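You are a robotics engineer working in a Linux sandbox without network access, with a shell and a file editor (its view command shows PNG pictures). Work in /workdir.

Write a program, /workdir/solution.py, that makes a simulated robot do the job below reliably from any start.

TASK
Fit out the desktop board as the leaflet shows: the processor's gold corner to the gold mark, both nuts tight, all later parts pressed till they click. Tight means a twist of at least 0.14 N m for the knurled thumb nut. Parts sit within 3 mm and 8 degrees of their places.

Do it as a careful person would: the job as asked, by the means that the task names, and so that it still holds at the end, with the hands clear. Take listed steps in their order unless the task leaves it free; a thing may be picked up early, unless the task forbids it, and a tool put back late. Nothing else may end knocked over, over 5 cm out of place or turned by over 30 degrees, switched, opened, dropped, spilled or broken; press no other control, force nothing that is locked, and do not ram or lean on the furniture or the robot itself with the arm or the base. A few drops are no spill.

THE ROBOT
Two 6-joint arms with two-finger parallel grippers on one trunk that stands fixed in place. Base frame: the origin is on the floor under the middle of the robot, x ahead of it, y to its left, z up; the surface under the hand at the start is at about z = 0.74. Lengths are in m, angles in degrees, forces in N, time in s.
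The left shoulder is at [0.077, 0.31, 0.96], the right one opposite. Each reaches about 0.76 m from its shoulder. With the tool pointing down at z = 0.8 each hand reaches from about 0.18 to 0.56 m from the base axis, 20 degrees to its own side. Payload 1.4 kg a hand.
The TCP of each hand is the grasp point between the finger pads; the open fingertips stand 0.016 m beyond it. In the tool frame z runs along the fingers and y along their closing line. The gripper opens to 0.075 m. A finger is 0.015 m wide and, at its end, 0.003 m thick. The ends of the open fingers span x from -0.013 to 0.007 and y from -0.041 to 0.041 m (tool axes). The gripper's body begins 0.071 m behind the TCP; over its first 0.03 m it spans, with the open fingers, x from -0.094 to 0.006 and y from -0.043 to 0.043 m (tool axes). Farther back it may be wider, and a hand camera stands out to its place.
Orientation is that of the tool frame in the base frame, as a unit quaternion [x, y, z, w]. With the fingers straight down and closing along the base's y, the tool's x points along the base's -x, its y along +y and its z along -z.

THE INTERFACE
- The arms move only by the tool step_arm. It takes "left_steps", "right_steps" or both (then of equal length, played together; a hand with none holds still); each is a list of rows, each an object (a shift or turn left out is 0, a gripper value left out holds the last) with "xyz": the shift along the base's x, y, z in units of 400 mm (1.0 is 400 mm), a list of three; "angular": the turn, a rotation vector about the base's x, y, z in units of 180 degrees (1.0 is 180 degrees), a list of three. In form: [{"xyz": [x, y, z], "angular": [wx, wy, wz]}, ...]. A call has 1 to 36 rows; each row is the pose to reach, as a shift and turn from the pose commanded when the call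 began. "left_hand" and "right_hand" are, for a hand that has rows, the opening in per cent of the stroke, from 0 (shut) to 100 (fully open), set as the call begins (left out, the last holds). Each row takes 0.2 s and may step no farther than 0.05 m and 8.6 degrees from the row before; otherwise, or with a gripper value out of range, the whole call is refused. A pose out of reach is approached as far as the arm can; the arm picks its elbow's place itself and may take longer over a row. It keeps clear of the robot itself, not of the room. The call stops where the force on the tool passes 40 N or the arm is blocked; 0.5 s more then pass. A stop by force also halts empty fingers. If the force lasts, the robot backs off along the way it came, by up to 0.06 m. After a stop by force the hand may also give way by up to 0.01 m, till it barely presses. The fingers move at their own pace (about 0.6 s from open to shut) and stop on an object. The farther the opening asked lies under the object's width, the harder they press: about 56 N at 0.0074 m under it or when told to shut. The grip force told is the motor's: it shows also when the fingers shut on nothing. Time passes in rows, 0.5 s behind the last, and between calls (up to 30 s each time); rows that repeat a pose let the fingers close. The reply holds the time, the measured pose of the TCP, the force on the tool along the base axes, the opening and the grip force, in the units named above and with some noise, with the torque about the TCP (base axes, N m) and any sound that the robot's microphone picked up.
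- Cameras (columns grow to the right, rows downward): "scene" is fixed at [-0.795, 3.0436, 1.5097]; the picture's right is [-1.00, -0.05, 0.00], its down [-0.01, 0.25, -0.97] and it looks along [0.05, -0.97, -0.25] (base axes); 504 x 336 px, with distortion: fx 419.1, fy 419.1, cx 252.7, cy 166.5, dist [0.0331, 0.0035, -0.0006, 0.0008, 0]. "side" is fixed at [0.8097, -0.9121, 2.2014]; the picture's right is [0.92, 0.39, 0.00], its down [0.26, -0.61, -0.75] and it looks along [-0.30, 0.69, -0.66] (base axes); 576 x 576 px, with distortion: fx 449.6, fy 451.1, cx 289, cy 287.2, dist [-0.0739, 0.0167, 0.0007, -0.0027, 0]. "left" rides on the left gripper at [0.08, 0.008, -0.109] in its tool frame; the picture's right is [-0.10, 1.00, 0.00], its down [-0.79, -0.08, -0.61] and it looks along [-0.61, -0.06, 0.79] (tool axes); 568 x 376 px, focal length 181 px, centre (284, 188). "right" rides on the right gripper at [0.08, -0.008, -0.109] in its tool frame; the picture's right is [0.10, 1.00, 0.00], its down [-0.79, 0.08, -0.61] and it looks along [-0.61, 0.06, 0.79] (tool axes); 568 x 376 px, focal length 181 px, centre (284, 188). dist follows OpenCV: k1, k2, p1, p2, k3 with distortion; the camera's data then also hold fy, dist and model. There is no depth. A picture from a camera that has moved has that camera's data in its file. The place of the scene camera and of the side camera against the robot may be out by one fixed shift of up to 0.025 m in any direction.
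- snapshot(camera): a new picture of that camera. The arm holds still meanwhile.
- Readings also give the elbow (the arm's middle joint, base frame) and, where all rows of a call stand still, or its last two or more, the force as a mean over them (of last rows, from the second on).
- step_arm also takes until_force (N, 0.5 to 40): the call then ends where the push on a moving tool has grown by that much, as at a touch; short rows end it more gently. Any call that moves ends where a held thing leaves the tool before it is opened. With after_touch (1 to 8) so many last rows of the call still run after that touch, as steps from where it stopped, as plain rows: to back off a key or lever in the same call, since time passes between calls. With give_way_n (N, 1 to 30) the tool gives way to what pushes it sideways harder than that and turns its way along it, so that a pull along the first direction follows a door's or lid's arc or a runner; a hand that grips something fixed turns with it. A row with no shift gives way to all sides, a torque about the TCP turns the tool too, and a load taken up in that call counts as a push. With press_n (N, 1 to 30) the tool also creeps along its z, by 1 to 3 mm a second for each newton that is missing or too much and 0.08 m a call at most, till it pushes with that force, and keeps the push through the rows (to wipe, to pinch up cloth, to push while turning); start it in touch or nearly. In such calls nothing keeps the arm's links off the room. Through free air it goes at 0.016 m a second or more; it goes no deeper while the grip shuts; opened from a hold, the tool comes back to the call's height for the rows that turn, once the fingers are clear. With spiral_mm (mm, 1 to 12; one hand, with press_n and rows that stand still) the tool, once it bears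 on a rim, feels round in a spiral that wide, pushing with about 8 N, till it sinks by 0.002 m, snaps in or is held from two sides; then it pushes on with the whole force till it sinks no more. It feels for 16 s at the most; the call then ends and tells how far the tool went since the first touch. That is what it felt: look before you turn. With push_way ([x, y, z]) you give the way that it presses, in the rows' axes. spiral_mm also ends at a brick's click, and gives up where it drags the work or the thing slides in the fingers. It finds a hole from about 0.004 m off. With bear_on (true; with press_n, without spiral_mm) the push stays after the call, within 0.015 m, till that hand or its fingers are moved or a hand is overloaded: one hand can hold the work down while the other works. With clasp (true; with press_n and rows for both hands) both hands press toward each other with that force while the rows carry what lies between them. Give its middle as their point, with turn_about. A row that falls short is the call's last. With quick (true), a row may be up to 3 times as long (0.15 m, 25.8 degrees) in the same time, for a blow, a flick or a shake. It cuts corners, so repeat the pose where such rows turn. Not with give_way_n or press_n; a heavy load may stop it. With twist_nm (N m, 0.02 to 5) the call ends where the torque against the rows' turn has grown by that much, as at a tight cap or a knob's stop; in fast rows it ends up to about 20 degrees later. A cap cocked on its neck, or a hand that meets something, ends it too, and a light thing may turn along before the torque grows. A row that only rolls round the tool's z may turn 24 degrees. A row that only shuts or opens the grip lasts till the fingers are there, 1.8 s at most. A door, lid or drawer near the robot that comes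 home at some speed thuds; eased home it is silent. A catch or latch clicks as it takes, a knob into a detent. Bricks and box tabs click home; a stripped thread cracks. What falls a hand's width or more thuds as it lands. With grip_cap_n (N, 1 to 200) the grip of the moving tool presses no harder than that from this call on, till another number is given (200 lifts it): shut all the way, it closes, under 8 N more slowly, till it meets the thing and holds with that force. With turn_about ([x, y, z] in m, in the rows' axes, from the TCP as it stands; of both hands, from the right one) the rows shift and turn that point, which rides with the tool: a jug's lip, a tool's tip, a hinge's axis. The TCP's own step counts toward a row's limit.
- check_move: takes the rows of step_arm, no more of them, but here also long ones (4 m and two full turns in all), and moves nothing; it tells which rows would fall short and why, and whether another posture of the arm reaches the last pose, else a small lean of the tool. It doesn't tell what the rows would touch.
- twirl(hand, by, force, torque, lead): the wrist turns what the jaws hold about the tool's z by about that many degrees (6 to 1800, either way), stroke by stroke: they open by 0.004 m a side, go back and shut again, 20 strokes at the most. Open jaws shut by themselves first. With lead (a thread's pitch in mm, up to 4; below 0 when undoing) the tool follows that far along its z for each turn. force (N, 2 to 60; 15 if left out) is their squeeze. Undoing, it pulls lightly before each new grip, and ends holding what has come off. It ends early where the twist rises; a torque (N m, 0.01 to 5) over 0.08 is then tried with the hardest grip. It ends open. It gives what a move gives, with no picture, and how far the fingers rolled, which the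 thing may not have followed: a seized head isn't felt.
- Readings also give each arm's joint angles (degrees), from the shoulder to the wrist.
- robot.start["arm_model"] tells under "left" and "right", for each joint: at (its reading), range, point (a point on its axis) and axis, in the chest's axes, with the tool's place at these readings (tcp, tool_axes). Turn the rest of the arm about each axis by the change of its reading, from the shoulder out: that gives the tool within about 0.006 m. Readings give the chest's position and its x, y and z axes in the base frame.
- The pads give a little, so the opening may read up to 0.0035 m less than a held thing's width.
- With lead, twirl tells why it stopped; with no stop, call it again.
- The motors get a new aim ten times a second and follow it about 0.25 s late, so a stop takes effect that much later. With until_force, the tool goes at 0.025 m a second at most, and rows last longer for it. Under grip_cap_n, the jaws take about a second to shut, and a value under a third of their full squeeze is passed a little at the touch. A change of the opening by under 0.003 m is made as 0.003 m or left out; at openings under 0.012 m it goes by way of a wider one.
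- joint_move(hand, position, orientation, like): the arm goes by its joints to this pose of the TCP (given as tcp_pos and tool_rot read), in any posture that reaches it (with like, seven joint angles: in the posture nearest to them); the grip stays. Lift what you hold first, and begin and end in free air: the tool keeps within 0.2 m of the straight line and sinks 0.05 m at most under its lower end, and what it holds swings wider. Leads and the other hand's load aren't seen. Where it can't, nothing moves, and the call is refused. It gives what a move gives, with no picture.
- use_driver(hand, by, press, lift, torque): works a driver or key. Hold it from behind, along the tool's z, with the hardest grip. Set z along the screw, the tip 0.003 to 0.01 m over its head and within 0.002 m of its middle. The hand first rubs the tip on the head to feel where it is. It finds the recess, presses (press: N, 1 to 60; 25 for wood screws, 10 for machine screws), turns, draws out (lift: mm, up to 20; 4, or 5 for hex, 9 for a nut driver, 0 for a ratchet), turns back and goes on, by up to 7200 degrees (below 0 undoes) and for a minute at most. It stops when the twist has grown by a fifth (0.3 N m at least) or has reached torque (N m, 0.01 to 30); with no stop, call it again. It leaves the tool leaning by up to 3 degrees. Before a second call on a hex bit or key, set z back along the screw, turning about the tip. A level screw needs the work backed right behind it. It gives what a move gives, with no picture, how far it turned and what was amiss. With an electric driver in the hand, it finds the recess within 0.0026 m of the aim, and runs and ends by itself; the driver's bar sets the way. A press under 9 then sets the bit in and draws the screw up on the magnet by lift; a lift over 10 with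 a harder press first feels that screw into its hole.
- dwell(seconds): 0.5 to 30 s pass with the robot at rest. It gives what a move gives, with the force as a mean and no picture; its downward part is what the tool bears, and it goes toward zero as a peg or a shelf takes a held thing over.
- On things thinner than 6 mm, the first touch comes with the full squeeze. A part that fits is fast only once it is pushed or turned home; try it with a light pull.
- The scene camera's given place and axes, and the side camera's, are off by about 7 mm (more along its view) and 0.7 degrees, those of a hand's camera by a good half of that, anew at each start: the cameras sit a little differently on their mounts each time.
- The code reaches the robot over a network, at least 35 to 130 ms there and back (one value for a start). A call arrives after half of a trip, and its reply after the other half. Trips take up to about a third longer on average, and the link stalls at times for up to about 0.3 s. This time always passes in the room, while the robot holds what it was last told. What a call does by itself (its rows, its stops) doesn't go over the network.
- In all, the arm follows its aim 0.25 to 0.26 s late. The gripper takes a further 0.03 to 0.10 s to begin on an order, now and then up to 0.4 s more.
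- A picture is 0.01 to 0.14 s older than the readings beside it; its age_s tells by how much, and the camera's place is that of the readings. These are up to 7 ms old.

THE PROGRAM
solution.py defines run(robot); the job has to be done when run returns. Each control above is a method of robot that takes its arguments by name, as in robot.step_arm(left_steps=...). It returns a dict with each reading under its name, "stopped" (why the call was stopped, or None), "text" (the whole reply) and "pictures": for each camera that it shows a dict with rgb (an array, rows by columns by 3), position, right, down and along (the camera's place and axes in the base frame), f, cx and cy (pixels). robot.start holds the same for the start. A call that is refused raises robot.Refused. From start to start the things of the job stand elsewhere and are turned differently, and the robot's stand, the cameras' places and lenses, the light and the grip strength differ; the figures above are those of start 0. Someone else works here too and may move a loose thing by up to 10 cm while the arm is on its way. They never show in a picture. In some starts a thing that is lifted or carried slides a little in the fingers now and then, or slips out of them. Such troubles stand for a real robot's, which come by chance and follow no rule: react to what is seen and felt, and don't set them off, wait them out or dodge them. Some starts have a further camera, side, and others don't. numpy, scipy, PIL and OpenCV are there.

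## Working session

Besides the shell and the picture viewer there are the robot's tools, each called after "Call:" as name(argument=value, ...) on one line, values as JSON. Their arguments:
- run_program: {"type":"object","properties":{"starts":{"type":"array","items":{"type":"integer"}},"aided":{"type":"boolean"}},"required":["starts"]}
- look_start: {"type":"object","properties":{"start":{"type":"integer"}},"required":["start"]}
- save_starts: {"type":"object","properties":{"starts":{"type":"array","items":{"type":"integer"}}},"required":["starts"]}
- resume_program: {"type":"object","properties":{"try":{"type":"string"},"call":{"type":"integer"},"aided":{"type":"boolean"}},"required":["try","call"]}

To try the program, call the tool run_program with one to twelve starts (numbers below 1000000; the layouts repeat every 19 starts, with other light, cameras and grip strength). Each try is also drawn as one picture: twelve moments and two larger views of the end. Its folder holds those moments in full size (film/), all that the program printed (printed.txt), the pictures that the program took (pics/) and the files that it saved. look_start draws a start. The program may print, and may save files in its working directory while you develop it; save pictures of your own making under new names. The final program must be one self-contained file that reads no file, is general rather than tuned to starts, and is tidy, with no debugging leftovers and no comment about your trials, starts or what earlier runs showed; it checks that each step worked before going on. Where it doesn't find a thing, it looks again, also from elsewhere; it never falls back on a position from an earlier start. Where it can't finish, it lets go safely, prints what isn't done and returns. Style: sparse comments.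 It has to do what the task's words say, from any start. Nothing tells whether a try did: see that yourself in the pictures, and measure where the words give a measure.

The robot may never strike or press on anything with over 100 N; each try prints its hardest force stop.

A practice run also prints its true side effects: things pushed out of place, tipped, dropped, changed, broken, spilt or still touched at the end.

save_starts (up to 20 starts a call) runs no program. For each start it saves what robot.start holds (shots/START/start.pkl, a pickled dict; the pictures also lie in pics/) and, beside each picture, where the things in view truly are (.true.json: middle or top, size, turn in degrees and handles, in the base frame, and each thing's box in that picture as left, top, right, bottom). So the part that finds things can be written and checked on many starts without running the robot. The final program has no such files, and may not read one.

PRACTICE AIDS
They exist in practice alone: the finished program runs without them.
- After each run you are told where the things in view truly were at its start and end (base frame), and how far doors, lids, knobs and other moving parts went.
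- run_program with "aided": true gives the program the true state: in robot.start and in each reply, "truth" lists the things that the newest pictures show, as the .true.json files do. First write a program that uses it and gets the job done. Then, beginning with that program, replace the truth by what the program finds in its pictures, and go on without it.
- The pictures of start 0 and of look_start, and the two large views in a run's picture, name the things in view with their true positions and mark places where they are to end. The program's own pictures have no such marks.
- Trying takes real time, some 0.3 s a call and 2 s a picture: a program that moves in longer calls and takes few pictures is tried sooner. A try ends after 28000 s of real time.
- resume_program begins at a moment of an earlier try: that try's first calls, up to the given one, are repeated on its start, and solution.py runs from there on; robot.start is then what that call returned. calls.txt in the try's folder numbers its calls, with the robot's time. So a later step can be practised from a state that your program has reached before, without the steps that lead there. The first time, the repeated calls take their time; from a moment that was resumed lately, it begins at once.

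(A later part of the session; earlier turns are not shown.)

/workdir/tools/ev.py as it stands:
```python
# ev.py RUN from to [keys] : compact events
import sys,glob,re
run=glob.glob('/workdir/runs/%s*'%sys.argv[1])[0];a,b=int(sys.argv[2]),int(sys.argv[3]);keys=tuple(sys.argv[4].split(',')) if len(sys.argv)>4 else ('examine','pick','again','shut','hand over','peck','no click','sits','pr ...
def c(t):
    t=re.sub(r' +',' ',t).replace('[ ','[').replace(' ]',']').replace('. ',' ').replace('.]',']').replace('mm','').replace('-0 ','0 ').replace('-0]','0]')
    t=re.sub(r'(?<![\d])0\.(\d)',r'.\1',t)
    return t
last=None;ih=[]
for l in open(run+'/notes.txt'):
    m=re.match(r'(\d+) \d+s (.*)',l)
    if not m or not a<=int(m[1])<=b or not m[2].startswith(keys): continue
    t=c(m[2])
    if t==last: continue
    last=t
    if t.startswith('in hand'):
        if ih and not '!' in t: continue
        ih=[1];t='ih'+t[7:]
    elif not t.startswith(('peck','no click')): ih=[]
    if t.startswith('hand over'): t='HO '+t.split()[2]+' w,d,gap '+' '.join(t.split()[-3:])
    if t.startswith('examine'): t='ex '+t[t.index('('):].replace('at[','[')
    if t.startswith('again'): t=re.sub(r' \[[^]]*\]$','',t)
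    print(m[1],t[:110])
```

```bash
cd /workdir && cat src/n_look.py
```

```text
# ---------------------------------------------------------------- looking

LOOK_ALIKE = {'thumb nut', 'buzzer'}
HARD_TO_SEE = {'long heat sink', 'drive heat sink', 'clock cell', 'video card'}


def about(T, point, covariance):
    """The covariance of a pose from one about a point, both in the outer axes."""
    A = carry(T[:3, 3] - point)
    return A @ covariance @ A.T


def lying_doubt(part, T, across, up, tilt, yaw):
    if part.sight is not part.kind:
        tilt, yaw = 0.2, 0.8
    return about(T, apply(T, part.model.middle), spread(np.array([across, across, up]), np.array([tilt, tilt, yaw])))


def uncover(view, point):
    """Leaves only so much of the other arm masked as is nearer than a point."""
    eye = view.camera[:3, 3]
    view.blocked = view.palm | outline_mask(view.camera, [body for body in view.arm if norm(body.mean(0) - eye) < norm(point - eye)], 3)


class Lookout:
    """Both hands as carriers of cameras."""

    def __init__(self, robot):
        self.cal = Calibration({side: nominal_mount(side) for side in SIDE})
        self.hands = {side: Hand(robot, side, self.cal) for side in SIDE}
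        for side, hand in self.hands.items():
            hand.other = self.hands[OTHER[side]]
        self.steps, self.scene, self.watching = leaflet(), None, False
        self.kinds = [kind for step in self.steps for kind in step]

    def go(self, hand, T, terrain, opening=None):
        self.watching = False
        hand.other.park(terrain)
        hand.travel(T, terrain, opening)

    def sight_fingers(self, view):
        """Tells the calibration where the camera sits, from the fingers in its picture."""
        camera, blocked = view.camera, view.blocked
        view.camera, view.blocked = self.cal.mount(view.side), blocked | (np.arange(HEIGHT) >= 232)[:, None]
        fit = Fit(fingers(view.opening), np.eye(4), spread(8, 0.8), [view],
                  rounds=(1, 1) if self.cal.fingers[view.side] else (3, 2, 1, 1))
        if fit.share > 0.6:
            noise = np.linalg.inv(fit.information + np.linalg.inv(spread(30, 5))) + spread(0.2, 0.2)
            self.cal.add_fingers(view.side, inv(view.camera) @ fit.T, np.linalg.inv(noise))
            self.cal.solve()
        view.camera, view.blocked = camera, blocked

    def sight_board(self, hand):
        """Takes a picture for the calibration and for finding things."""
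        view, cal = hand.look(), self.cal
        self.sight_fingers(view)
        hand.frame(view)
        if cal.sightings[hand.side]:
            fit = Fit(BOARD, cal.board, 4 * view.doubt, [view], view.hand, (2, 1, 1))
        else:
            fit = max((Fit(BOARD, cal.board, view.doubt, [view], view.hand, (3, 2, 2, 1, 1), T)
                       for T in search_board(view)[:2] + [cal.board]), key=lambda f: f.share)
        note('sight', hand.side, fit.share, fit.count)
        if fit.share > 0.55 and fit.count > 60:
            cal.add_board(view, fit)
            view.board = inv(view.camera) @ fit.T
            cal.solve(3)
        return view

    def board_in(self, hand, view):
        """Fits the board to a picture. The hand keeps the last pose that it made out from its present place."""
        scene, held = self.scene, [(h.part.model, h.load) for h in self.hands.values() if h.part is not None]
        start, fits = scene.board if hand.board is None else hand.board, []
        shift = start @ inv(scene.board)
        others = view.hand + held + [(model, shift @ T) for model, T in scene.things()]
        for doubt, rounds in ((spread(1, 0.1), (2, 1, 1)), (spread(4, 0.4), (4, 3, 2, 1, 1))):
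            if not fits or fits[0].share < 0.58:
                fits.append(Fit(BOARD, scene.board, 4 * view.doubt + doubt, [view], others, rounds, start))
        fit = max(fits, key=lambda f: f.share + 0.03 * (f is fits[0]))
        hand.board = fit.T if fit.share > 0.33 and fit.count > 40 else start
        note('board', fit.share, fit.count, difference(fit.T, scene.board), len(fits))
        return fit

    def look(self, hand):
        """A picture taken in free air, which also serves the calibration."""
        view = hand.look()
        fit = self.board_in(hand, view)
        if fit.share > 0.6 and fit.count > 150:
            relative = inv(view.camera) @ fit.T
            self.cal.add_board(view, fit)
            self.cal.solve(1)
            hand.frame(view)
            hand.board = view.camera @ relative
        return view

    def unsteadiness(self, view, T):
        """The covariance of a pose, as a picture shows it, that comes from the doubt about the camera's place."""
        return about(T, self.cal.board[:3, 3], view.doubt)

    def viewpoints(self, hand, terrain, target, distance):
        """Free poses of the tool that show a place, each with its readings and the cost of its distance and posture."""
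        radial, mount = np.arctan2(*(target - shoulder(hand.side))[1::-1]), self.cal.mount(hand.side)
        yaw, tilt, roll, right, down, far = np.random.default_rng(0).uniform(
            (-50 * DEG, -20 * DEG, -108 * DEG, -0.8, -0.75, 0), (50 * DEG, 70 * DEG, 108 * DEG, 0.8, -0.2, 1), (12000, 6)).T
        R, far = pointing(radial + yaw, tilt, roll), 1 + 1.3 * far ** 2
        sight = (R @ mount[:3, :3] @ np.c_[right, down, 1 + 0 * far][..., None])[..., 0]
        sight /= norm(sight)[:, None]
        T = pose(R, target - sight * (distance * far)[:, None] - R @ mount[:3, 3])
        q, room = self.cal.reach(hand.side, T)
        cost = 2 * (far - 1) + 0.6 * right ** 2 + 2 * (down + 0.3) ** 2 + 0.1 * norm(q - hand.q) + 0.1 * abs(roll)
        ok = np.flatnonzero(room > 6 * DEG)
        for balls in (hand.balls(0.075)[::7], hand.balls(0.075)):
            ok = ok[terrain.headroom(T[ok], balls) > hand.ROOM + 0.001]
        return T[ok], q[ok], cost[ok], sight[ok]

    def viewpoint(self, hand, terrain, target, distance, unlike=(), along=Z):
        """The cost and the tool's pose for a steep, free view of a place, unlike some others and fairly along an axis."""
        T, _, cost, sight = self.viewpoints(hand, terrain, target, distance)
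        ray = target - sight[:, None] * np.linspace(0.03, distance, 25)[:, None]
        cost = cost + 4 * (1 + sight[:, 2]) + 3 * (terrain.distance(ray).min(1) < 0.003) + 6 * lack(abs(sight @ along), 0.75)
        for view in unlike:
            cost += 3 * lack(norm(target - sight * distance - view.camera[:3, 3]), distance)
        return (cost.min(), T[cost.argmin()]) if len(cost) else (np.inf, None)

    def crossing_view(self, holder, tool, terrain, unlike=()):
        """The other tool's pose for a view of the held part that adds the most to the holder's own, if there is one."""
        hand, kind, load = holder.other, holder.part.kind, tool @ holder.grasp.G[0]
        target, mount = apply(load, kind.model.middle * (1, 1, 0.7)), self.cal.mount(holder.other.side)
        T, q, cost, sight = self.viewpoints(hand, terrain, target, 0.13 + 0.5 * kind.radius)
        own = target - (tool @ self.cal.mount(holder.side))[:3, 3]
        cost = cost / 2 - np.log(1.01 - (sight @ own / norm(own)) ** 2) + 2 * lack(-sight[:, 2], 0.5)
        for other in unlike:
            cost += 4 * lack(norm((T @ mount)[:, :3, 3] - (other @ mount)[:3, 3]), 0.12)
        ok = np.argsort(cost)
        ok = ok[hand.room(q[ok], terrain, 0.075, 0.035) > hand.ROOM][:600] if len(ok) else ok
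        seen = in_view(kind, load, (T[ok] @ mount)[:, :3, 3], [(tool, holder.opening)], terrain)
        return T[ok[np.argmin(cost[ok] - 2 * np.log(seen + 0.01))]] if len(ok) else None

    def table_places(self, side):
        return apply(self.cal.board, np.array([(0.12, 0.2, 0), (0.2, 0.3, 0), (0.08, 0.37, 0), (-0.16, 0.33, 0), (-0.17, 0.1, 0)]) * (1, SIDE[side], 1))

    def survey(self):
        cal, views = self.cal, []
        overhead = Terrain([], 0.83)
        self.hands['left'].drive([self.hands['left'].parking])
        for side in ('right', 'left'):
            hand, s = self.hands[side], SIDE[side]
            hand.travel(pose(pointing(-15 * s * DEG, 25 * DEG), (0.44, 0.09 * s - 0.05, 0.95)), overhead)
            views.append(self.sight_board(hand))
            for yaw, tilt, roll, (x, y, z) in ((45, 10, -50, (-0.07, 0.07, 0.9)), (10, 45, 20, (0.05, 0.09, 0.9)),
                                               (30, 15, 80, (-0.08, 0.1, 0.91))):
                T = pose(pointing(-s * yaw * DEG, tilt * DEG, -s * roll * DEG), cal.board[:3, 3] * (1, 1, 0) + (x, s * y, z))
                while cal.reach(side, T)[1] < 6 * DEG:
                    T = shifted(T, 0.03 * (shoulder(side) - T[:3, 3]) * (1, 1, 0))
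                hand.travel(T, overhead)
                views.append(self.sight_board(hand))
            if len(cal.sightings[side]) < 2:
                raise Stuck('the board was not found')
            terrain = Terrain([(Model([box((160, 400), 640, (0, 300), WHITE)]), cal.board)], 0.825)
            for place in self.table_places(side):
                hand.travel(self.viewpoint(hand, terrain, place, 0.22)[1], terrain)
                views.append(self.sight_board(hand))
            hand.park(terrain)
        for view in views:
            self.hands[view.side].frame(view)
        self.scene = Scene(cal.board, self.kinds, views)
        self.take_stock(views)

    def take_stock(self, views):
        """Finds all loose parts anew, with closer looks at what is in doubt or was out of sight."""
        scene, visited = self.scene, [np.zeros(3)]
        loose = [part for part in scene.parts if part.state == 'loose']
        scene.find(loose, views)
        for rounds in range(4):
            before = len(views)
            note('stock', ' '.join('%s(%d,%d)%.2f' % (p.kind.name[:6], *p.middle[:2] * 1e3, p.trust) if p.T is not None else p.kind.name + '?' for p in loose))
            for part in loose:
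                if part.T is not None and part.trust < (1 if part.kind.name in LOOK_ALIKE else 0.45):
                    close = self.close_up(part, ())
                    views = views + close
                    if close and not self.examine(part, close):
                        part.trust = 0
            if rounds < 3 and any(part.trust < 0.3 for part in loose):
                scene.find([part for part in loose if part.trust < 0.3], views)
                for place in sorted(scene.unexplained(views), key=lambda p: p[1]) * any(part.trust < 0.3 for part in loose):
                    if norm(np.array(visited) - place).min() > 0.045:
                        visited.append(place)
                        views = views + self.glance(place, 0.16)
                scene.find([part for part in loose if part.trust < 0.3], views)
            if len(views) == before:
                break
        return views

    def glance(self, place, distance, *wishes):
        """A picture of a place from close by, with the free hand that sees it best, as a list of one or none."""
        terrain = self.scene.terrain()
        (_, T), hand = min(((self.viewpoint(hand, terrain, place, distance, *wishes), hand) for hand in self.hands.values()
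                            if hand.part is None), key=lambda o: o[0][0] + norm(place - shoulder(o[1].side)))
        if T is None:
            return []
        self.go(hand, T, terrain, 0.075)
        return [self.look(hand)]

    def close_up(self, part, unlike):
        along = part.T[:3, 2] if part.kind.name == 'buzzer' else Z
        return self.glance(part.middle, 0.125 + 0.7 * part.kind.radius, unlike, along)

    def best_fit(self, part, views, place, reach, but):
        """The merit of the part's best fit near a place, which is over 1 if it passes, and its pose."""
        scene, kind, around = self.scene, part.kind, self.scene.around(but)
        others, guesses = lambda view: view.hand + around, [(part.T, 1)]
        doubts = {'home': ((3, 0.7, 0.5, 1.5), (7, 1, 2, 3)), 'astray': ((2, 2, 3, 3), (6, 4, 12, 12)),
                  'loose': ((3, 0.7, 1.5, 6), (5, 1, 4, 12))}[part.state]
        known = part.trust == 1 and part.T is not None and norm(part.middle - place) < 0.001
        if part.state == 'loose' and not (known and kind.name == 'clock cell' and not part.misses):
            found = scene.search(kind, views, place, reach + 0.15 * kind.radius, scene.hider(but), 4)
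            guesses = [(scene.settle(kind, T), share) for T, _, share in found if share > max(0.12, found[0][2] - 0.25)]
            if known and all(kind.apart(T, part.T)[1] > 15 * DEG for T, _ in guesses):
                guesses.append((part.T, max(found[0][2] - 0.1, 0.15)))
        fits = [(seek(part.sight, T, *[lying_doubt(part, T, *doubt) + self.unsteadiness(views[0], T) for doubt in doubts], views, others), share)
                for T, share in guesses]
        fits.sort(key=lambda f: -f[0].worth - 0.5 * f[1] - 0.08 * kind.lies_as_usual(f[0].T))
        note('examine', kind.name, [(f.look, f.share, share) for f, share in fits], fits and fits[0][0].T, fits and err(part, fits[0][0].T), view=views[-1], show=[(part.model, f.T) for f, _ in fits])
        if not fits or not fits[0][0].sure or fits[0][0].look + fits[0][1] / 2 < 0.65 - 0.15 * known:
            return 0, None
        fit = fits[0][0]
        still = known and np.less(kind.apart(fit.T, part.T), (0.005, 10 * DEG)).all()
        strict = part.state == 'loose' and kind.name not in HARD_TO_SEE and not still
        return (fit.look + fit.share / 2) / (0.95 if strict else 0.72), dot_up(kind, fit.T, views, others)

    def examine(self, part, views):
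        """Sets the part's pose from close pictures, or that of another part that turns out to lie there. Tells whether it is there."""
        place, rivals = part.middle, {}
        found = [(*self.best_fit(part, views, place, 0.006, [part]), part)]
        if part.state == 'loose' and found[0][0] < 1.25:
            for other in sorted(self.scene.parts, key=lambda p: -p.trust):
                alike = {part.kind.name, other.kind.name} <= LOOK_ALIKE
                if other.state == 'loose' and other.kind is not part.kind and (alike or other.T is None and other.kind.name not in HARD_TO_SEE):
                    rivals[other.kind] = other
            found += [(*self.best_fit(other, views, place, 0.014, [part, other]), other) for other in rivals.values()]
        merit, T, winner = max(found, key=lambda f: f[0] - 0.12 * (f[2] is not part))
        if merit < 1 + 0.12 * (winner is not part):
            return False
        winner.T, winner.trust = T, 1
        if winner is not part:
            part.decoys.append(place)
            part.lose(part.last)
        return winner is part

    def confirm(self, part, views):
        """Looks closely at where the part should be, and sets its pose. Tells whether it is there."""
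        unlike = [view for view in views if norm(view.camera[:3, 3] - part.middle) < 0.2 + part.kind.radius]
        for _ in range(2):
            close = self.close_up(part, unlike) if part.T is not None else []
            views += close
            unlike += close
            self.scene.review(close, part)
            if close and self.examine(part, close):
                self.scene.find_missing(close, 0.3)
                return True
        return False

    def wider_looks(self, last):
        """More and more pictures round a place and then of the whole table, each time with the least share that is worth a look."""
        if last is not None:
            yield self.glance(last, 0.26), 0.35
            yield [view for shift in 0.08 * np.array([X, Y, -X, -Y]) for view in self.glance(last + shift, 0.2)], 0.2
        for least in (0.15, 0.1):
            views = [view for side in SIDE for place in self.table_places(side) for view in self.glance(place, 0.1 + 0.8 * least)]
            yield self.take_stock(views), least

    def locate(self, part):
        """Sets the part's pose from close by. Where it isn't found, the search goes wider and wider."""
        scene, views = self.scene, []
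        if part.T is not None:
            last, trusted = part.middle, part.trust == 1 or part.state != 'loose'
            if self.confirm(part, views):
                return
            if part.state == 'home':
                pad = scene.pads[part.home[0]][1]
                views += [view for x in (-0.08, 0.08) for view in self.glance(apply(pad, x * X), 0.24)]
                scene.find_pad(part.home[0], views, scene.grounds(views))
                note('pad', difference(scene.pads[part.home[0]][1], pad))
                if self.confirm(part, views):
                    return
            part.decoys += [last] * (not trusted)
            part.lose(last)
        last = part.last
        for more, least in self.wider_looks(last):
            views += more
            for _ in range(2):
                if part.T is None:
                    scene.find_missing(views[-24:], least)
                    note('refind', least, part.T)
                if part.T is not None:
                    place = part.middle
                    if self.confirm(part, views):
                        return
                    part.decoys.append(place)
                    part.lose(last)
            part.decoys = part.decoys * (least > 0.15)
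        raise Stuck('the %s was not found' % part.kind.name)

    def in_hand(self, hand, views, around):
        """Measures how the hand holds its part. The first view is its own."""
        kind, tool, n = hand.part.kind, views[0].tool, len(views)
        axes, T, others = np.kron(np.eye(2), tool[:3, :3]), tool @ hand.prior, lambda view: view.hand + around
        doubts = [about(T, apply(tool, ANCHOR), axes @ spread(np.array(shift), np.array(angle)) @ axes.T) for shift, angle in (
            ((1.2 * n, 0.4, n), (0.5 * n, 1.5, 0.5 * n)), ((4, 0.6, 4), (3, 7, 3)))]
        for view in views:
            uncover(view, apply(T, kind.model.middle))
        fit = seek(kind, T, *doubts, views, others)
        for view in views: note('in hand', '%.2f/%.2f/%.1f' % (fit.look, fit.share, fit.seen) + '!' * fit.surprise, difference(inv(tool) @ fit.T, hand.prior), view=view, show=[(hand.part.model, fit.T)])
        if fit.surprise and not fit.sure:
            hand.grasp.G[0] = hand.prior
            return fit
        righted = dot_up(kind, fit.T, views, others)
        hand.grasp.G[0] = inv(tool) @ righted
        if fit.surprise or righted is not fit.T:
            hand.prior = hand.grasp.G[0].copy()
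        return fit

    def watch(self, holder, tool, terrain, unlike=()):
        """Sets the free hand where its camera shows the held part from another side."""
        hand, T = holder.other, self.crossing_view(holder, tool, terrain, unlike)
        note('watch', T)
        self.watching = T is not None
        if self.watching:
            hand.travel(T, terrain, 0.075)

    def side_views(self, hand, board):
        """The watching hand's picture, if there is one, placed to agree with this pose of the board."""
        if not self.watching:
            return []
        view = hand.other.look()
        fit = self.board_in(hand.other, view)
        shift = board @ inv(hand.other.board)
        view.camera, view.hand[0] = shift @ view.camera, (view.hand[0][0], shift @ view.tool)
        return [view] * bool(fit.share > 0.45 and fit.count > 80)

    def sight_seat(self, hand, free=False):
        """Measures the held part and the board together. Tells the board's pose and the part's fit."""
        view, scene = self.look(hand) if free else hand.look(), self.scene
        if not free:
            self.board_in(hand, view)
        board = hand.board
        seated = [(p.model, board @ inv(scene.board) @ p.T) for p in scene.parts if p.state == 'seated']
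        return board, self.in_hand(hand, [view] + self.side_views(hand, board), [(BOARD, board)] + seated)
```

```bash
cd /workdir && cat src/o_pick.py
```

```text
# ---------------------------------------------------------------- taking hold

EASY_REACH, DRAG_FORCE, HIDDEN = 0.63, 6, 0.15
TIP = np.array([-0.75, 0, 15.5]) * MM


def beyond_reach(point):
    return min(norm((point - shoulder(side))[:2]) for side in SIDE) - EASY_REACH


def squared(G, planned):
    """A measured grasp as the closing fingers leave it: centred between them and square to them."""
    miss = planned @ inv(G)
    slip, turned = ANCHOR - apply(miss, ANCHOR), -rotvec(miss[:3, :3])[1]
    return pose(ry(turned), ANCHOR + slip * (1, 0, 1)) @ shifted(planned, -ANCHOR)


class Beside:
    """The room beside a hand that holds a part in the air."""

    def __init__(self, terrain, hand):
        self.terrain, self.hand, self.from_tool, self.from_part = terrain, hand, inv(hand.tool), inv(hand.load)

    def clearance(self, poses, balls):
        points, model = apply(poses, balls[:, :3]), self.hand.part.model
        beyond = abs(apply(self.from_part, points) - model.middle) - (model.high - model.low) / 2
        gaps = np.min([*hand_distance(apply(self.from_tool, points), self.hand.opening), norm(np.maximum(beyond, 0))], 0)
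        return np.minimum((gaps - balls[:, 3]).min(1), self.terrain.clearance(poses, balls))

    def way_out(self, T, opening):
        """How far open fingers have to draw back to be clear."""
        depths = np.arange(0.008, 0.06, 0.002)
        swept = np.vstack([opened(FINGER_BALLS, opening * share) for share in (0, 0.5, 1)])
        clear = self.clearance(T @ pose(p=-np.outer(depths, Z)), swept) > 0.005
        return depths[clear.argmax() if clear.any() else -1]


class Handler(Lookout):
    """Picks parts up, passes them from hand to hand and lays them down."""

    library = {}

    def grasps(self, kind):
        if kind not in self.library:
            self.library = {kind: grasps_of(kind)}
        return self.library[kind]

    def planner(self, part):
        return Planner(self.cal, self.scene, part, self.grasps(part.kind))

    def widest(self, T, grasp, terrain, least):
        """The widest opening for a grasp that leaves the fingers room."""
        slacks = np.linspace(min(least, grasp.play[0]), grasp.play[0], 6)
        room = terrain.clearance(shifted(T, 0.004 * Z), opened(FINGER_BALLS, grasp.width[0] + slacks))
        return min(grasp.width[0] + slacks[np.argmax(np.minimum(np.minimum(room, 0.006), slacks / 2) + 0.01 * slacks)], 0.075)

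    def approach(self, hand, part, grasp, room, way, depth, doubts, around, safe, slack=0):
        """Brings the open fingers round a part from depth away. Tells whether they got there."""
        prior, short = part.T, 0
        weights = np.array([1, min(0.005 / max(hand.opening - grasp.width[0], 0.001), 1), 1])
        for tries in range(6):
            view = self.look(hand)
            uncover(view, part.middle)
            fit = seek(part.sight, prior, *[doubt + 2 * self.unsteadiness(view, prior) for doubt in doubts], [view], lambda v: v.hand + around)
            note('again', '%.2f/%.2f/%.1f' % (fit.look, fit.share, fit.seen) + '!' * fit.surprise, difference(fit.T, prior), err(part, fit.T), 1e3 * np.sqrt(np.diag(self.unsteadiness(view, prior))[:3]), view=view, show=[(part.model, fit.T)])
            part.T = fit.T if fit.sure or not fit.surprise else part.T
            if part.kind.apart(part.T, prior)[0] > 0.012 or not safe(fit):
                return False
            T = part.T @ inv(grasp.G[0])
            hand.run_in(T, room, way, depth)
            miss = apply(inv(T) @ hand.tool, ANCHOR) - ANCHOR
            note('arrive', miss)
            if norm(miss * weights) < 0.0015 + 0.0003 * tries + slack:
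                return True
            miss = T[:3, :3] @ miss
            short += miss @ way < -0.003
            if short == 2 and way[2] == -1 and norm(miss[:2]) < 0.003 < miss[2] < 0.009:
                prior = shifted(prior, 0.7 * miss[2] * Z)
            hand.glide(shifted(T, -way * (depth + 0.008)), 0.012)
            if short > 3:
                break
        return False

    def close(self, hand, part, grasp, T, bounds):
        """Shuts the fingers on the part at the pose T. Tells whether they hold it at its width."""
        held = hand.shut()
        note('shut', hand.opening, grasp.width, hand.reply[hand.side + '_finger_force'])
        if not held or not bounds[0] < hand.opening - grasp.width[0] < bounds[1]:
            return False
        hand.part, part.state, part.misses = part, 'held', 0
        hand.prior = squared(inv(hand.tool) @ T, grasp.G[0])
        hand.grasp = Grasps(hand.prior[None].copy(), grasp.width, grasp.cost, grasp.play)
        return True

    def descend(self, hand, part, grasp, opening, depth, slack=0):
        """Comes down on a lying part from depth above. Tells whether the fingers got there."""
        terrain = self.scene.terrain()
        self.go(hand, shifted(part.T @ inv(grasp.G[0]), (depth + 0.012) * Z), terrain, opening)
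        home = part.state == 'home'
        doubts = [lying_doubt(part, part.T, *doubt) for doubt in ((2, 0.8, 0.7, 1.5), (6, 1, 2, 2 if home else 8))]
        return self.approach(hand, part, grasp, terrain, -Z, depth, doubts, self.scene.around([part]),
                             lambda fit: fit.sure or fit.seen < HIDDEN or home and fit.look > 0.35 and not fit.surprise, slack)

    def lift(self, hand, part, entry, grasp, around, over=0.0008):
        """Comes down on a part as entry says, and lifts it in a grasp. Tells the hand if it then holds the part."""
        kind, terrain, T = part.kind, self.scene.terrain(), part.T @ inv(entry.G[0])
        opening, depth = self.widest(T, entry, around, PICKING), np.arange(0.008, 0.07, 0.004)
        depth = depth[np.argmax(terrain.clearance(shifted(T, np.outer(depth, Z)), hand_balls(opening + 0.004)) - 0.007 > -depth / 15)]
        depth = max(depth, apply(part.T, kind.hull)[:, 2].max() - apply(T, FINGER_BALLS[:, :3])[:, 2].min() + 0.003)
        note('pick', kind.name, hand.side, T, entry.width[0], opening, depth)
        if not self.descend(hand, part, entry, opening, depth):
            return None
        held = self.close(hand, part, grasp, part.T @ inv(entry.G[0]) @ grasp.G[0], (-0.0048 - over, over + 0.04 * grasp.width[0]))
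        if not held:
            hand.grip(opening)
        hand.glide(shifted(hand.tool, (depth + 0.012) * Z))
        return hand if held else None

    def pick(self, part, planner):
        """Takes the part from where it lies. Tells the hand that holds it, if one does."""
        grasps, kind, loose = planner.grasps, part.kind, planner.loose
        sunk = min(planner.terrain.height(part.middle), TABLE_Z + 0.005) - apply(part.T, kind.model.corners)[:, 2].min()
        poses = shifted(part.T, np.clip(sunk, 0, 0.0015 * (part.state == 'loose')) * Z) @ kind.twins[:1 if kind.turns else None]
        standing = kind.name == 'video card' and part.state == 'home'
        ways = [grasps] + [grasps.leaning(angle * DEG) for angle in (12, 20, 28) if standing]
        foam = 10 * (grasps.width > 0.01) * (part.sight is not kind)
        rate = lambda side, choice: rate_picks(self.cal, side, choice, poses, planner.terrain, loose)
        rated = {side: np.array([rate(side, way).min(0) + way.cost + foam for way in ways]) for side in SIDE}
        step = planner.best({side: (grasps, rated[side].min(0), planner.ends[side] - grasps.cost) for side in SIDE})
        note('plan', step.cost, step.taker is not None, step.rest is not None)
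        far = beyond_reach(part.middle)
        if far > 0.02 and step.cost > min(ends.min() for ends in planner.ends.values()) + 9 and self.drag(part, planner, step.cost - 7):
            return None
        if step.side is None:
            if not self.move_aside(part, planner.terrain) and (far > 0.02 or not self.drag(part, planner)):
                raise Stuck('the %s lies out of reach' % kind.name)
            return None
        k = np.argmin(abs(grasps.G - step.grasp.G).sum((1, 2)))
        way = ways[rated[step.side][:, k].argmin()]
        part.T = poses[rate(step.side, way[[k]]).argmin()]
        hand = self.lift(self.hands[step.side], part, way[[k]], step.grasp, planner.terrain, 0.0008 if way is grasps else 0.006)
        if hand is None:
            grasps.shun(step.grasp.G[0])
            part.misses += 1
        return hand

    def touches(self, part, way, R, tips):
        """Poses of the shut fingers for drawing a part along a way, with their costs: hooked over its far edge, or on its top."""
        middle, outline = part.middle, apply(part.T, part.kind.hull)
        own, floor, across = Terrain([(Model(part.kind.body), part.T)], 0), outline[:, 2].min(), np.cross(way, Z)
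        steps = np.arange(-0.02, 0.08, 0.001)
        heights = own.height(middle - np.outer(steps, way) + np.outer((-0.006, 0, 0.006), across)[:, None])
        ends = np.where(heights > floor + 0.002, steps, 0).max(1)
        top = heights[:, steps > ends.max() - 0.01].max()
        level, fingers = max(top - 0.007, floor + 0.001), FINGER_BALLS[:, :3] @ R.transpose(0, 2, 1) - tips[:, None]
        behind = ends.max() + 0.003 + np.where(fingers[..., 2] < top + 0.002 - level, fingers @ way, 0).max(1)
        askew = 250 * np.ptp(ends) + 3 * abs(R[:, :, 2] @ across) + 2 * abs(R[:, :, 0] @ way)
        yield pose(R, middle * (1, 1, 0) + level * Z - np.outer(behind, way) - tips), askew, top - level + 0.008
        for step, height in zip(steps[:41:5], heights.min(0)[:41:5]):
            if height > outline[:, 2].max() - 0.005 and part.kind.name != 'long heat sink':
                foot = ((outline[outline[:, 2] < floor + 0.0015] - middle) @ way).max() + step
                tipping = 5 * lack(foot, 0.008 + 0.7 * (height - floor)) + 30 * abs(step)
                yield pose(R, middle * (1, 1, 0) - step * way + (height + 0.002) * Z - tips), 9 + tipping + np.zeros(len(R)), 0

    def slides(self, part, planner, home):
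        """Free shifts of a part on the table, each with roughly the cost of going on from where it ends."""
        middle, outline, found = part.middle, apply(part.T, part.kind.hull), []
        inward = rz(np.arctan2(*(middle - home)[1::-1]) + np.arange(90, 271, 15) * DEG) @ X
        for way in [*inward, self.scene.board[:3, 1] * np.sign((home - middle)[1])]:
            shifts = np.outer(np.arange(0.005, 0.091, 0.005), way)
            rubbing = planner.terrain.height(outline + np.vstack([0 * way, shifts])[:, None], 3) > outline[:, 2].min() + 0.003
            free = rubbing[1:].sum(1) <= 1.25 * rubbing[0].sum()
            aside = abs(apply(inv(self.scene.board), outline + shifts[:, None])[..., 1] - self.scene.mat[:, 1].mean()).max(1)
            shifts = shifts[np.cumprod(free & (aside <= max(aside[0], np.ptp(self.scene.mat[:, 1]) / 2 - 0.005))) > 0][:1:-4]
            if len(shifts):
                cost = planner.prospects(shifted(part.T, shifts)) + 60 * np.maximum(norm((middle + shifts - home)[:, :2]) - EASY_REACH + 0.03, 0)
                found.append((cost.min(), shifts[np.argmin(cost + 15 * norm(shifts))]))
        return found

    def draggings(self, hand, part, planner, most):
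        """The ways to draw a part to a better place, each as its cost, the hand, the touch, the shift and the depth of the hook."""
        middle, home = part.middle, shoulder(hand.side)
        yaw, tilt, roll = np.random.default_rng(0).uniform((-65, 15, -110), (65, 75, 110), (9000, 3)).T * DEG
        R = pointing(np.arctan2(*(middle - home)[1::-1]) + yaw, tilt, roll)
        R = R[self.cal.reach(hand.side, pose(R, middle - R @ TIP + 0.02 * (home - middle)))[1] > 0][:2000]
        tips = FINGER_BALLS[(R[:, 2] @ FINGER_BALLS[:, :3].T).argmin(1), :3]
        R, tips = R[tips[:, 2] > 0.014], (R @ tips[..., None])[tips[:, 2] > 0.014, :, 0]
        now = planner.prospects(part.T[None])[0] + 60 * max(norm((middle - home)[:2]) - EASY_REACH + 0.03, 0)
        for after, shift in self.slides(part, planner, home) if len(R) else ():
            way = shift / norm(shift)
            for tools, cost, depth in self.touches(part, way, R, tips) if after < min(most, now - 0.6) else ():
                for out in (0.008, 0.016):
                    cost = cost + 4 * (self.cal.reach(hand.side, shifted(tools, out * (middle - home) * (1, 1, 0) / EASY_REACH))[1] < 0)
                touches = Grasps(inv(tools) @ part.T, np.zeros(len(R)), cost + after + 4 * part.drags[bool(depth)], np.zeros(len(R)))
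                for share in (0, 1, 0.5):
                    T = shifted(part.T, share * shift + 0.001 * Z)[None]
                    touches.cost = touches.cost + rate_holds(self.cal, hand.side, touches, T, planner.terrain, 0, planner.loose, 1)[0] / 2
                    touches = touches[np.argsort(touches.cost)[:np.isfinite(touches.cost).sum()][:200]]
                    if not len(touches):
                        break
                else:
                    yield touches.cost[0], hand, touches[[0]], shift + 0.004 * way * bool(depth), depth

    def drag(self, part, planner, most=np.inf):
        """Draws a part with the shut fingertips to where the rest costs less than most. Tells whether there was a way to try it."""
        found = [way for hand in self.hands.values() for way in self.draggings(hand, part, planner, most)]
        if not found:
            return False
        _, hand, touch, shift, depth = min(found, key=lambda f: f[0])
        note('drag', hand.side, _, part.T @ inv(touch.G[0]), shift, depth)
        part.drags[bool(depth)] += 1
        if self.descend(hand, part, touch, 0, max(depth, 0.008), 0.002):
            point = apply(hand.tool, TIP)
            force = 2 * (point[2] < TABLE_Z + 0.008) if depth else DRAG_FORCE
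            if force:
                hand.push(point, (force / 2, hand.sink(0.003, point)))
            path = hand.line(hand.tool, shifted(hand.tool, shift), 0.005)
            hand.drive(hand.ahead(path) + np.array([hand.bearing(force, point, q) - hand.aim_for(q) for q in path[1:]]))
            note('dragged', apply(hand.tool, TIP) - point, hand.force)
            went = apply(hand.tool, TIP) - point
            part.T = shifted(part.T, went * (1, 1, 0) * (0.85 if went[2] > -0.012 else 0.3))
            part.lose(part.middle)
            hand.relax(apply(hand.tool, TIP))
            hand.glide(shifted(hand.tool, 0.012 * Z - 0.004 * shift / norm(shift)))
        hand.glide(shifted(hand.tool, 0.025 * Z))
        return True

    def move_aside(self, part, terrain):
        """Takes a part that lies awkwardly in whatever way it can be had, and lays it down elsewhere. Tells whether it could try."""
        found, middle, corners = [], part.middle, np.vstack([apply(part.T, solid.corners) for solid in part.kind.body])
        yaw, tilt, roll, rise = [g.ravel() for g in np.meshgrid(
            np.arange(-63, 64, 7) * DEG, np.arange(0, 59, 2) * DEG, np.arange(-90, 91, 15) * DEG, np.arange(0, 9, 1.5) * MM)]
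        for hand in self.hands.values():
            R = pointing(np.arctan2(*(middle - shoulder(hand.side))[1::-1]) + yaw, tilt, roll)
            width = np.ptp(R[:, :, 1] @ corners.T, axis=1)
            G = inv(pose(R, middle + np.outer(rise - 0.001, Z) - R @ ANCHOR)) @ part.T
            holds = Grasps(G, width, 300 * rise + 60 * width + 6 * abs(R[:, 2, 1]), np.minimum(0.075 - width, 0.016))[width < WIDEST]
            cost = rate_stations(self.cal, hand.side, holds, part.T[None], terrain, PICKING)[0] + holds.cost if len(holds) else []
            found += [(cost[k], hand, holds[[k]]) for k in varied(np.array(cost), 10)[:1]]
        if found:
            _, hand, hold = min(found, key=lambda f: f[0])
            if self.lift(hand, part, hold, hold, terrain, 0.012):
                self.lay_down(hand)
        return bool(found)

    def hand_over(self, giver, step, terrain):
        """Passes the part to the other hand. Tells whether that has taken it."""
        taker, part, scene = giver.other, giver.part, self.scene
        self.go(giver, step.meeting, terrain)
        own = self.in_hand(giver, [giver.look()], scene.around())
        part.T, width, unknown = giver.load, step.taker.width[0], own.covariance * 2
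        T, expected = part.T @ inv(step.taker.G[0]), part.T
        opening, room = width + min(HANDING, step.taker.play[0]), Beside(terrain, giver)
        depth = room.way_out(T, opening)
        note('hand over', giver.side, giver.tool, T, width, depth, hands_apart(giver.grasp, step.taker))
        doubt = unknown + about(part.T, part.middle, spread(1.8, 1.2))

        def safe(fit):
            slip = unknown @ np.linalg.solve(doubt, difference(part.T, expected))
            giver.grasp.G[0] = giver.prior = inv(giver.tool) @ moved(expected, slip)
            return (fit.sure or own.sure) and hands_apart(giver.grasp, step.taker)[0] > 0.0008

        if hands_apart(giver.grasp, step.taker)[0] < 0.0008:
            return False
        try:
            taker.travel(T @ pose(p=-max(STAND_OFF, depth + 0.015) * Z), terrain, opening)
        except Stuck:
            note('no way to meet')
            return False
        taken = (self.approach(taker, part, step.taker, room, T[:3, 2], depth, (doubt, 6 * doubt), scene.around(), safe)
                 and self.close(taker, part, step.taker, part.T, (-0.003, 0.0015) if part.kind.turns else (-0.0016, 0)))
        keeper, leaver = (taker, giver) if taken else (giver, taker)
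        leaver.part = None
        leaver.grip(giver.grasp.width[0] + min(HANDING, giver.grasp.play[0]) if taken else opening)
        depth = Beside(terrain, keeper).way_out(leaver.tool, leaver.opening)
        leaver.glide(leaver.tool @ pose(p=-max(STAND_OFF, depth + 0.015) * Z))
        leaver.park(terrain)
        return taken

    def release(self, hand, T, terrain, state):
        part, hand.part, hand.droop = hand.part, None, np.zeros(6)
        hand.grip(self.widest(hand.tool, hand.grasp, terrain, LETTING_GO))
        part.T, part.state, part.trust = T, state, 1
        depth = apply(T, part.kind.hull)[:, 2].max() - apply(hand.tool, FINGER_BALLS[:, :3])[:, 2].min()
        hand.glide(shifted(hand.tool, (depth + 0.02) * Z))

    def set_down(self, hand, T, terrain):
        self.go(hand, shifted(T, 0.012 * Z) @ inv(hand.grasp.G[0]), terrain)
        hand.run_in(shifted(T, 0.007 * Z) @ inv(hand.grasp.G[0]), terrain)
        hand.sink(hand.load[2, 3] - T[2, 3] + 0.001, T[:3, 3])
        note('lay down', T, hand.load)
        part = hand.part
        part.layings += 1
        self.release(hand, shifted(T, (hand.load[:3, 3] - T[:3, 3]) * (1, 1, 0)), terrain, 'loose')
        part.T = self.scene.settle(part.kind, part.T)

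    def lay_down(self, hand):
        """Puts the held part on a free place of the mat or the rack: on a rest if it can, else as low as the fingers allow."""
        kind, planner, yaws = hand.part.kind, self.planner(hand.part), np.arange(12)[:, None] * 30 * DEG
        spots = planner.spots(0.025)
        spots = spots[norm((spots - shoulder(hand.side))[:, :2]) < EASY_REACH - 0.03]
        steady, tilted, others = [
            np.vstack([kind.lying(rest, yaws, spots, tilt).reshape(-1, 4, 4) for rest in rests for tilt in tilts]) for rests, tilts in (
                (kind.steady, [np.eye(3)]), (kind.steady, [turn(k, a * DEG) for k in (0, 1) for a in (-14, 14)]), (RESTS, [np.eye(3)]))]
        upright = np.vstack([pose(pointing(yaw, 15 * DEG), spots) for yaw in yaws[:, 0]]) @ hand.grasp.G[0]
        outline = np.vstack([kind.hull, apply(inv(hand.grasp.G[0]), opened(FINGER_BALLS, hand.opening)[:, :3])])
        upright[:, 2, 3] = np.tile(spots[:, 2], 12) - (outline @ upright[0, 2, :3]).min()
        for poses in map(planner.free, (steady, tilted, others, upright)):
            outline = apply(poses, kind.hull[::3])
            poses = poses[outline[..., 0].min(1) - np.ptp(outline[..., 2], axis=1) > 0.295]
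            poses = poses[np.argsort(norm(poses[:, :2, 3] - (0.39, 0.12 * SIDE[hand.side])))[:4000]]
            cost = rate_holds(self.cal, hand.side, hand.grasp, shifted(poses, 0.002 * Z), planner.terrain, LETTING_GO, planner.loose)[:, 0]
            chosen = varied(cost, 120) if len(cost) else []
            if len(chosen):
                chosen = chosen[np.argsort(cost[chosen] + planner.prospects(poses[chosen]))[:20]]
                best = chosen[np.argmin(cost[chosen] + planner.roughly(planner.prospects, poses[chosen]))]
                return self.set_down(hand, poses[best], planner.terrain)
        raise Stuck('there is no place to lay the %s down' % kind.name)
```

```bash
cd /workdir && python3 tools/ev.py 049_start134 660 712 | cut -c1-220 | tail -42; ls runs/049_start134 | head -20
```

```text
660 !! stopped in row 4 (left hand): the torque grew by the amount asked
667 ex ((.99 .95 .74) (.99 .93 .56)) [743 -362 740] z[-.01 .01 1] y[-.54 .84 -.01] E(1 -1 1 t1/0)
669 again .91/.97/.8 [0 2.1 .6 .4 .2 .2] E(1 1 2 t0/0)
681 ex ((1.06 .65 .76) (1.00 .82 .60)) [654 -354 740] z[.01 0 1] y[-.54 .84 0] E(-1 1 0 t0/0)
681 pick fan right at[647 -358 760] z[.53 .35 -.77] y[-.54 .84 0] 58.0 74.0 14.1
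683 again .95/.75/1.0 [1.7 -.7 .6 .5 -.1 .6] E(1 1 0 t1/0)
685 shut 57.2 [58] 57
687 ih .87/.84/1.0 [-.7 .5 -.8 -.4 -.1 -.1]
699 peck -.1 [-.2 -.1 0 .2 .4 0] .7 E(0 0 0 t0/0)
700 !! heard: snap
706 ex ((.94 .97 .77) (.39 .97 .64) (.41 .51 .57) (.43 .63 .66)) [575 326 743] z[.01 .16 .99] y[.11 .98 -.16] E(2 
706 pick square heat sink left at[574 320 765] z[.08 .65 -.75] y[-.99 .11 -.01] 36.0 52.0 14.4
708 again .78/.93/1.0 [.1 -.6 .6 -.6 -.2 -.3] E(2 2 1 t10/9)
710 shut 35.0 [36] 56
712 ih .62/.87/1.0 [-.7 .2 -.4 .1 -.7 .2]
after_clock_cell.pkl
after_cooler.pkl
after_drive_heat_sink.pkl
after_fan.pkl
after_long_heat_sink.pkl
after_long_heat_sink1.pkl
after_memory_stick.pkl
after_processor.pkl
after_socket_frame.pkl
after_square_heat_sink.pkl
after_stick_drive.pkl
after_survey.pkl
after_thumb_nut.pkl
after_thumb_nut1.pkl
calls.txt
film
film.png
log_00047.pkl
log_00313.pkl
log_00351.pkl
```

```bash
cd /workdir && cat src/z_dev.py | head -130; cat tools/ev.py
```

```text
import pickle, time, os, traceback, resource
np.set_printoptions(precision=2, suppress=True, linewidth=170)
class Budget(BaseException): pass
BEGAN = time.time(); LIMIT = []; LOG = []; NOW = [0, 0]; SHOTS = []
class Spy:
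    def __init__(s, robot, n=0): s._r, s.start, s.Refused, s.n = robot, robot.start, robot.Refused, n
    def __getattr__(s, name):
        def call(**kw):
            s.n += 1
            if LIMIT and (s.n > LIMIT[0] or time.time() > LIMIT[1]): LIMIT.clear(); s.n -= 1; raise Budget()
            r = getattr(s._r, name)(**kw)
            if name == 'snapshot': TRUTH[:] = (lambda t: t['things'] if isinstance(t, dict) else t)(r.get('truth') or [])
            NOW[:] = s.n, r.get('t', NOW[1])
            t = ' | '.join(x for x in extra(r).split(' | ') if 'allow a turn' not in x and 'so far' not in x).replace('; the commanded pose is now the measured one','') if name != 'snapshot' else ''
            if t: note('!!', t[:300])
            LOG.append((s.n, name, {k: v for k, v in kw.items() if 'steps' not in k}, {k: v for k, v in r.items() if k != 'pictures'}))
            return r
        return call
    def __reduce__(s): return (int, (s.n,))
def extra(r):
    return ' | '.join(l for l in r['text'].split('\n') if not re.match(r'(t:|chest|(left|right)[_ ](tcp_pos|tool_rot|ft_|grip_w|finger_f|joint|elbow|mean))', l))
def plain(o): return {k: v for k, v in o.__dict__.items()}
import sys,types
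def _register():
    m=sys.modules['sol']=types.ModuleType('sol');m.__dict__.update(globals())
    for c in list(globals().values()):
        if isinstance(c,type) and c.__module__==__name__: c.__module__='sol'
        if isinstance(c,types.FunctionType) and c.__module__==__name__: c.__module__='sol'
def dump(o,name): _register();pickle.dump(o,open(name,'wb'))
class _Load(pickle.Unpickler):
    def find_class(s,m,n): return globals()[n] if m in('sol','__main__') and n in globals() else super().find_class(m,n)
def undump(name): _register();return _Load(open(name,'rb')).load()
def mmdeg(d): return np.r_[d[:3]*1e3,d[3:]/DEG]

def fmt(a):
    if isinstance(a,list) and a and isinstance(a[0],float): return ' '.join('%.1f'%x for x in a)+';'
    if isinstance(a,(list,tuple)): return '('+' '.join(fmt(x) for x in a)+')'
    if isinstance(a,np.ndarray):
        if a.shape==(4,4): return 'at%s z%s y%s'%((a[:3,3]*1e3).round().astype(int),a[:3,2].round(2),a[:3,1].round(2))
        if a.shape==(6,) and a.dtype.kind=='i': return ''.join('+' if x>0 else '-' for x in a)
        if a.shape==(6,): return str(mmdeg(a).round(1))
        return str((a*1e3).round(1))+'mm' if a.dtype.kind=='f' and abs(a).max()<.09 else str(a.round(2))
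    if isinstance(a,(float,np.floating)): return '%.1fmm'%(a*1e3) if 0<abs(a)<.09 else '%.2f'%a if abs(a)<20 else '%.0f'%a
    return str(a)
RUNS=[];TRUTH=[]
NAMES={'processor':'processor','socket frame':'frame','cooler':'finned','thumb nut':'nut','fan':'cooler fan','memory stick':'memory','start button':'start','security module':'secur'}
def err(part,T):
    th=TRUTH
    if not th: return ''
    m=apply(T,part.model.middle);th=[t for t in th if NAMES.get(part.kind.name,part.kind.name) in t['name']]
    if not th: return 'E?'
    t=min(th,key=lambda t:norm(m-t['centre']))
    return 'E(%.0f %.0f %.0f t%.0f/%.0f)'%(*(m-t['centre'])*1e3,np.arccos(np.clip(T[2,2],-1,1))/DEG,t['tilt'])
def note(*a,view=None,show=()):
    if a[0]=='run': return RUNS.append(a[1:]+(NOW[0],))
    open('notes.txt','a').write('%d %.0fs '%tuple(NOW)+' '.join(fmt(x) for x in a)+'\n')
    if view is not None: SHOTS.append((NOW[0],a[0],dict(plain(view),hand=None,arm=None,palm=None,backdrop=None,strange=None,blocked=None,pixels=cv2.imencode('.jpg',view.pixels,[1,94,cv2.IMWRITE_JPEG_SAMPLING_FACTOR,cv2.IMWRITE_JPEG_SAMPLING_FACTOR_444])[1]),[([k.name for k in JOB[0].kinds if k.model is m],T) for m,T in show]))
JOB=[]
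def save(job,name='state',logs=True):
    lib=job.library;job.library={};sc=job.scene
    if sc:
        for v in sc.views: v.backdrop=v.strange=None
        keep=sc.views,sc.floor;sc.floor=None
        if name!='after_survey': sc.views=[]
    dump(job,name+'.pkl');job.library=lib
    if sc: sc.views,sc.floor=keep
    if SHOTS or LOG: dump((SHOTS,LOG,RUNS),'log_%05d.pkl'%NOW[0]);SHOTS.clear();LOG.clear();RUNS.clear()
    note('saved',name,'cpu %.0f'%time.process_time(),'rss %d'%(resource.getrusage(0).ru_maxrss>>10))
def logs(run,a=0,b=99999):
    import glob
    out=[[],[],[]];first=0
    for f in sorted(glob.glob(glob.glob('/workdir/runs/%s*'%run)[0]+'/log_*.pkl')):
        last=int(f[-9:-4])
        if last>=a and first<=b:
            for o,x in zip(out,undump(f)): o+=x
        first=last
    return out
def resume(robot,path):
    KINDS=leaflet();job=undump(path);spy=Spy(robot,job.hands['left'].robot);JOB[:]=[job]
    for h in job.hands.values(): h.robot=spy
    for k in job.kinds:
        new=[n for st in KINDS for n in st if n.name==k.name][0];k.__dict__.update(new.__dict__)
    for p in job.scene.parts: p.model=p.kind.model;p.__dict__.setdefault('presses',0);p.__dict__.setdefault('layings',0);p.__dict__.setdefault('drags',[0,0]);p.__dict__.setdefault('fetches',0);p.__dict__.setdefault('misses',0);p.__dict__.setdefault('spent',0);p.__dict__.setdefault('pressed',[])
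    job.scene.floor=Terrain([(BOARD,job.scene.board)]+job.scene.pads)
    for h in job.hands.values(): h.__dict__.setdefault('adrift',False);h.__dict__.setdefault('board',None)
    return job
def begin(robot):
    job=Job(Spy(robot));JOB[:]=[job];return job
def shot(view,name): cv2.imwrite(name+'.png',view.pixels[::-1,::-1,::-1])

def guard(job,f):
    import traceback
    try: f()
    except Exception as e: note('EXC',traceback.format_exc()[-500:] if not isinstance(e,Stuck) else repr(e));print('EXC',repr(e)[:200],NOW)
    save(job)
def nth(job,name,k):
    kind=[q for q in job.kinds if q.name==name][0];return [p for p in job.scene.parts if p.kind is kind][k]

def whole(job,names=None,skip=(),budget=210,minutes=85):
    res=[]
    for step in job.steps:
        parts=[p for p in job.scene.parts if p.kind in step]
        for part in parts+parts[:1]*bool(step[0].stop):
            kind=part.kind;k=[p for p in parts if p.kind is kind].index(part)
            if names and not any(kind.name.startswith(n) for n in names) and part.state!='seated':
                job.scene.walls.append((kind.model,job.scene.board@part.seat));continue
            if part.fast or kind.name in skip or time.time()>BEGAN+minutes*60: continue
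            note('=====',kind.name,k);t=NOW[0];LIMIT[:]=[t+budget+(160 if kind.stop else 0),BEGAN+minutes*60+240]
            try: job.fit_part(part)
            except (Exception,Budget) as e: note('EXC',traceback.format_exc()[-600:] if not isinstance(e,(Stuck,Budget)) else repr(e))
            LIMIT.clear();ok=part.fast or job.waits(part);res.append('%s:%d'%(kind.name[:4] if ok else kind.name[:4].upper(),NOW[0]-t))
            if not ok:
                note('FAILED' if time.time()<BEGAN+minutes*60+240 else 'TIME',kind.name)
                if time.time()>BEGAN+minutes*60: break
                for h in job.hands.values():
                    if h.part is not None:
                        try: h.glide(shifted(h.tool,.02*Z));job.lay_down(h)
                        except Exception as e:
                            note('DROPPED',repr(e))
                            if h.part is not None: h.part.lose(None);h.part=None
                            h.grip(.075)
                if kind.name=='cooler': skip=skip+('thumb nut','fan')
                if kind.name=='thumb nut': skip=skip+('thumb nut',)
            save(job,'after_'+kind.name.replace(' ','_')+str(k or ''),False)
    note('RESULT',' '.join(res));print(' '.join(res));save(job)
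# ev.py RUN from to [keys] : compact events
import sys,glob,re
run=glob.glob('/workdir/runs/%s*'%sys.argv[1])[0];a,b=int(sys.argv[2]),int(sys.argv[3]);keys=tuple(sys.argv[4].split(',')) if len(sys.argv)>4 else ('examine','pick','again','shut','hand over','peck','no click','sits','pressed','STUCK','!!','SLIP','lay','in hand')
def c(t):
    t=re.sub(r' +',' ',t).replace('[ ','[').replace(' ]',']').replace('. ',' ').replace('.]',']').replace('mm','').replace('-0 ','0 ').replace('-0]','0]')
    t=re.sub(r'(?<![\d])0\.(\d)',r'.\1',t)
    return t
last=None;ih=[]
for l in open(run+'/notes.txt'):
    m=re.match(r'(\d+) \d+s (.*)',l)
    if not m or not a<=int(m[1])<=b or not m[2].startswith(keys): continue
    t=c(m[2])
    if t==last: continue
    last=t
    if t.startswith('in hand'):
        if ih and not '!' in t: continue
        ih=[1];t='ih'+t[7:]
    elif not t.startswith(('peck','no click')): ih=[]
    if t.startswith('hand over'): t='HO '+t.split()[2]+' w,d,gap '+' '.join(t.split()[-3:])
    if t.startswith('examine'): t='ex '+t[t.index('('):].replace('at[','[')
    if t.startswith('again'): t=re.sub(r' \[[^]]*\]$','',t)
    print(m[1],t[:110])
```

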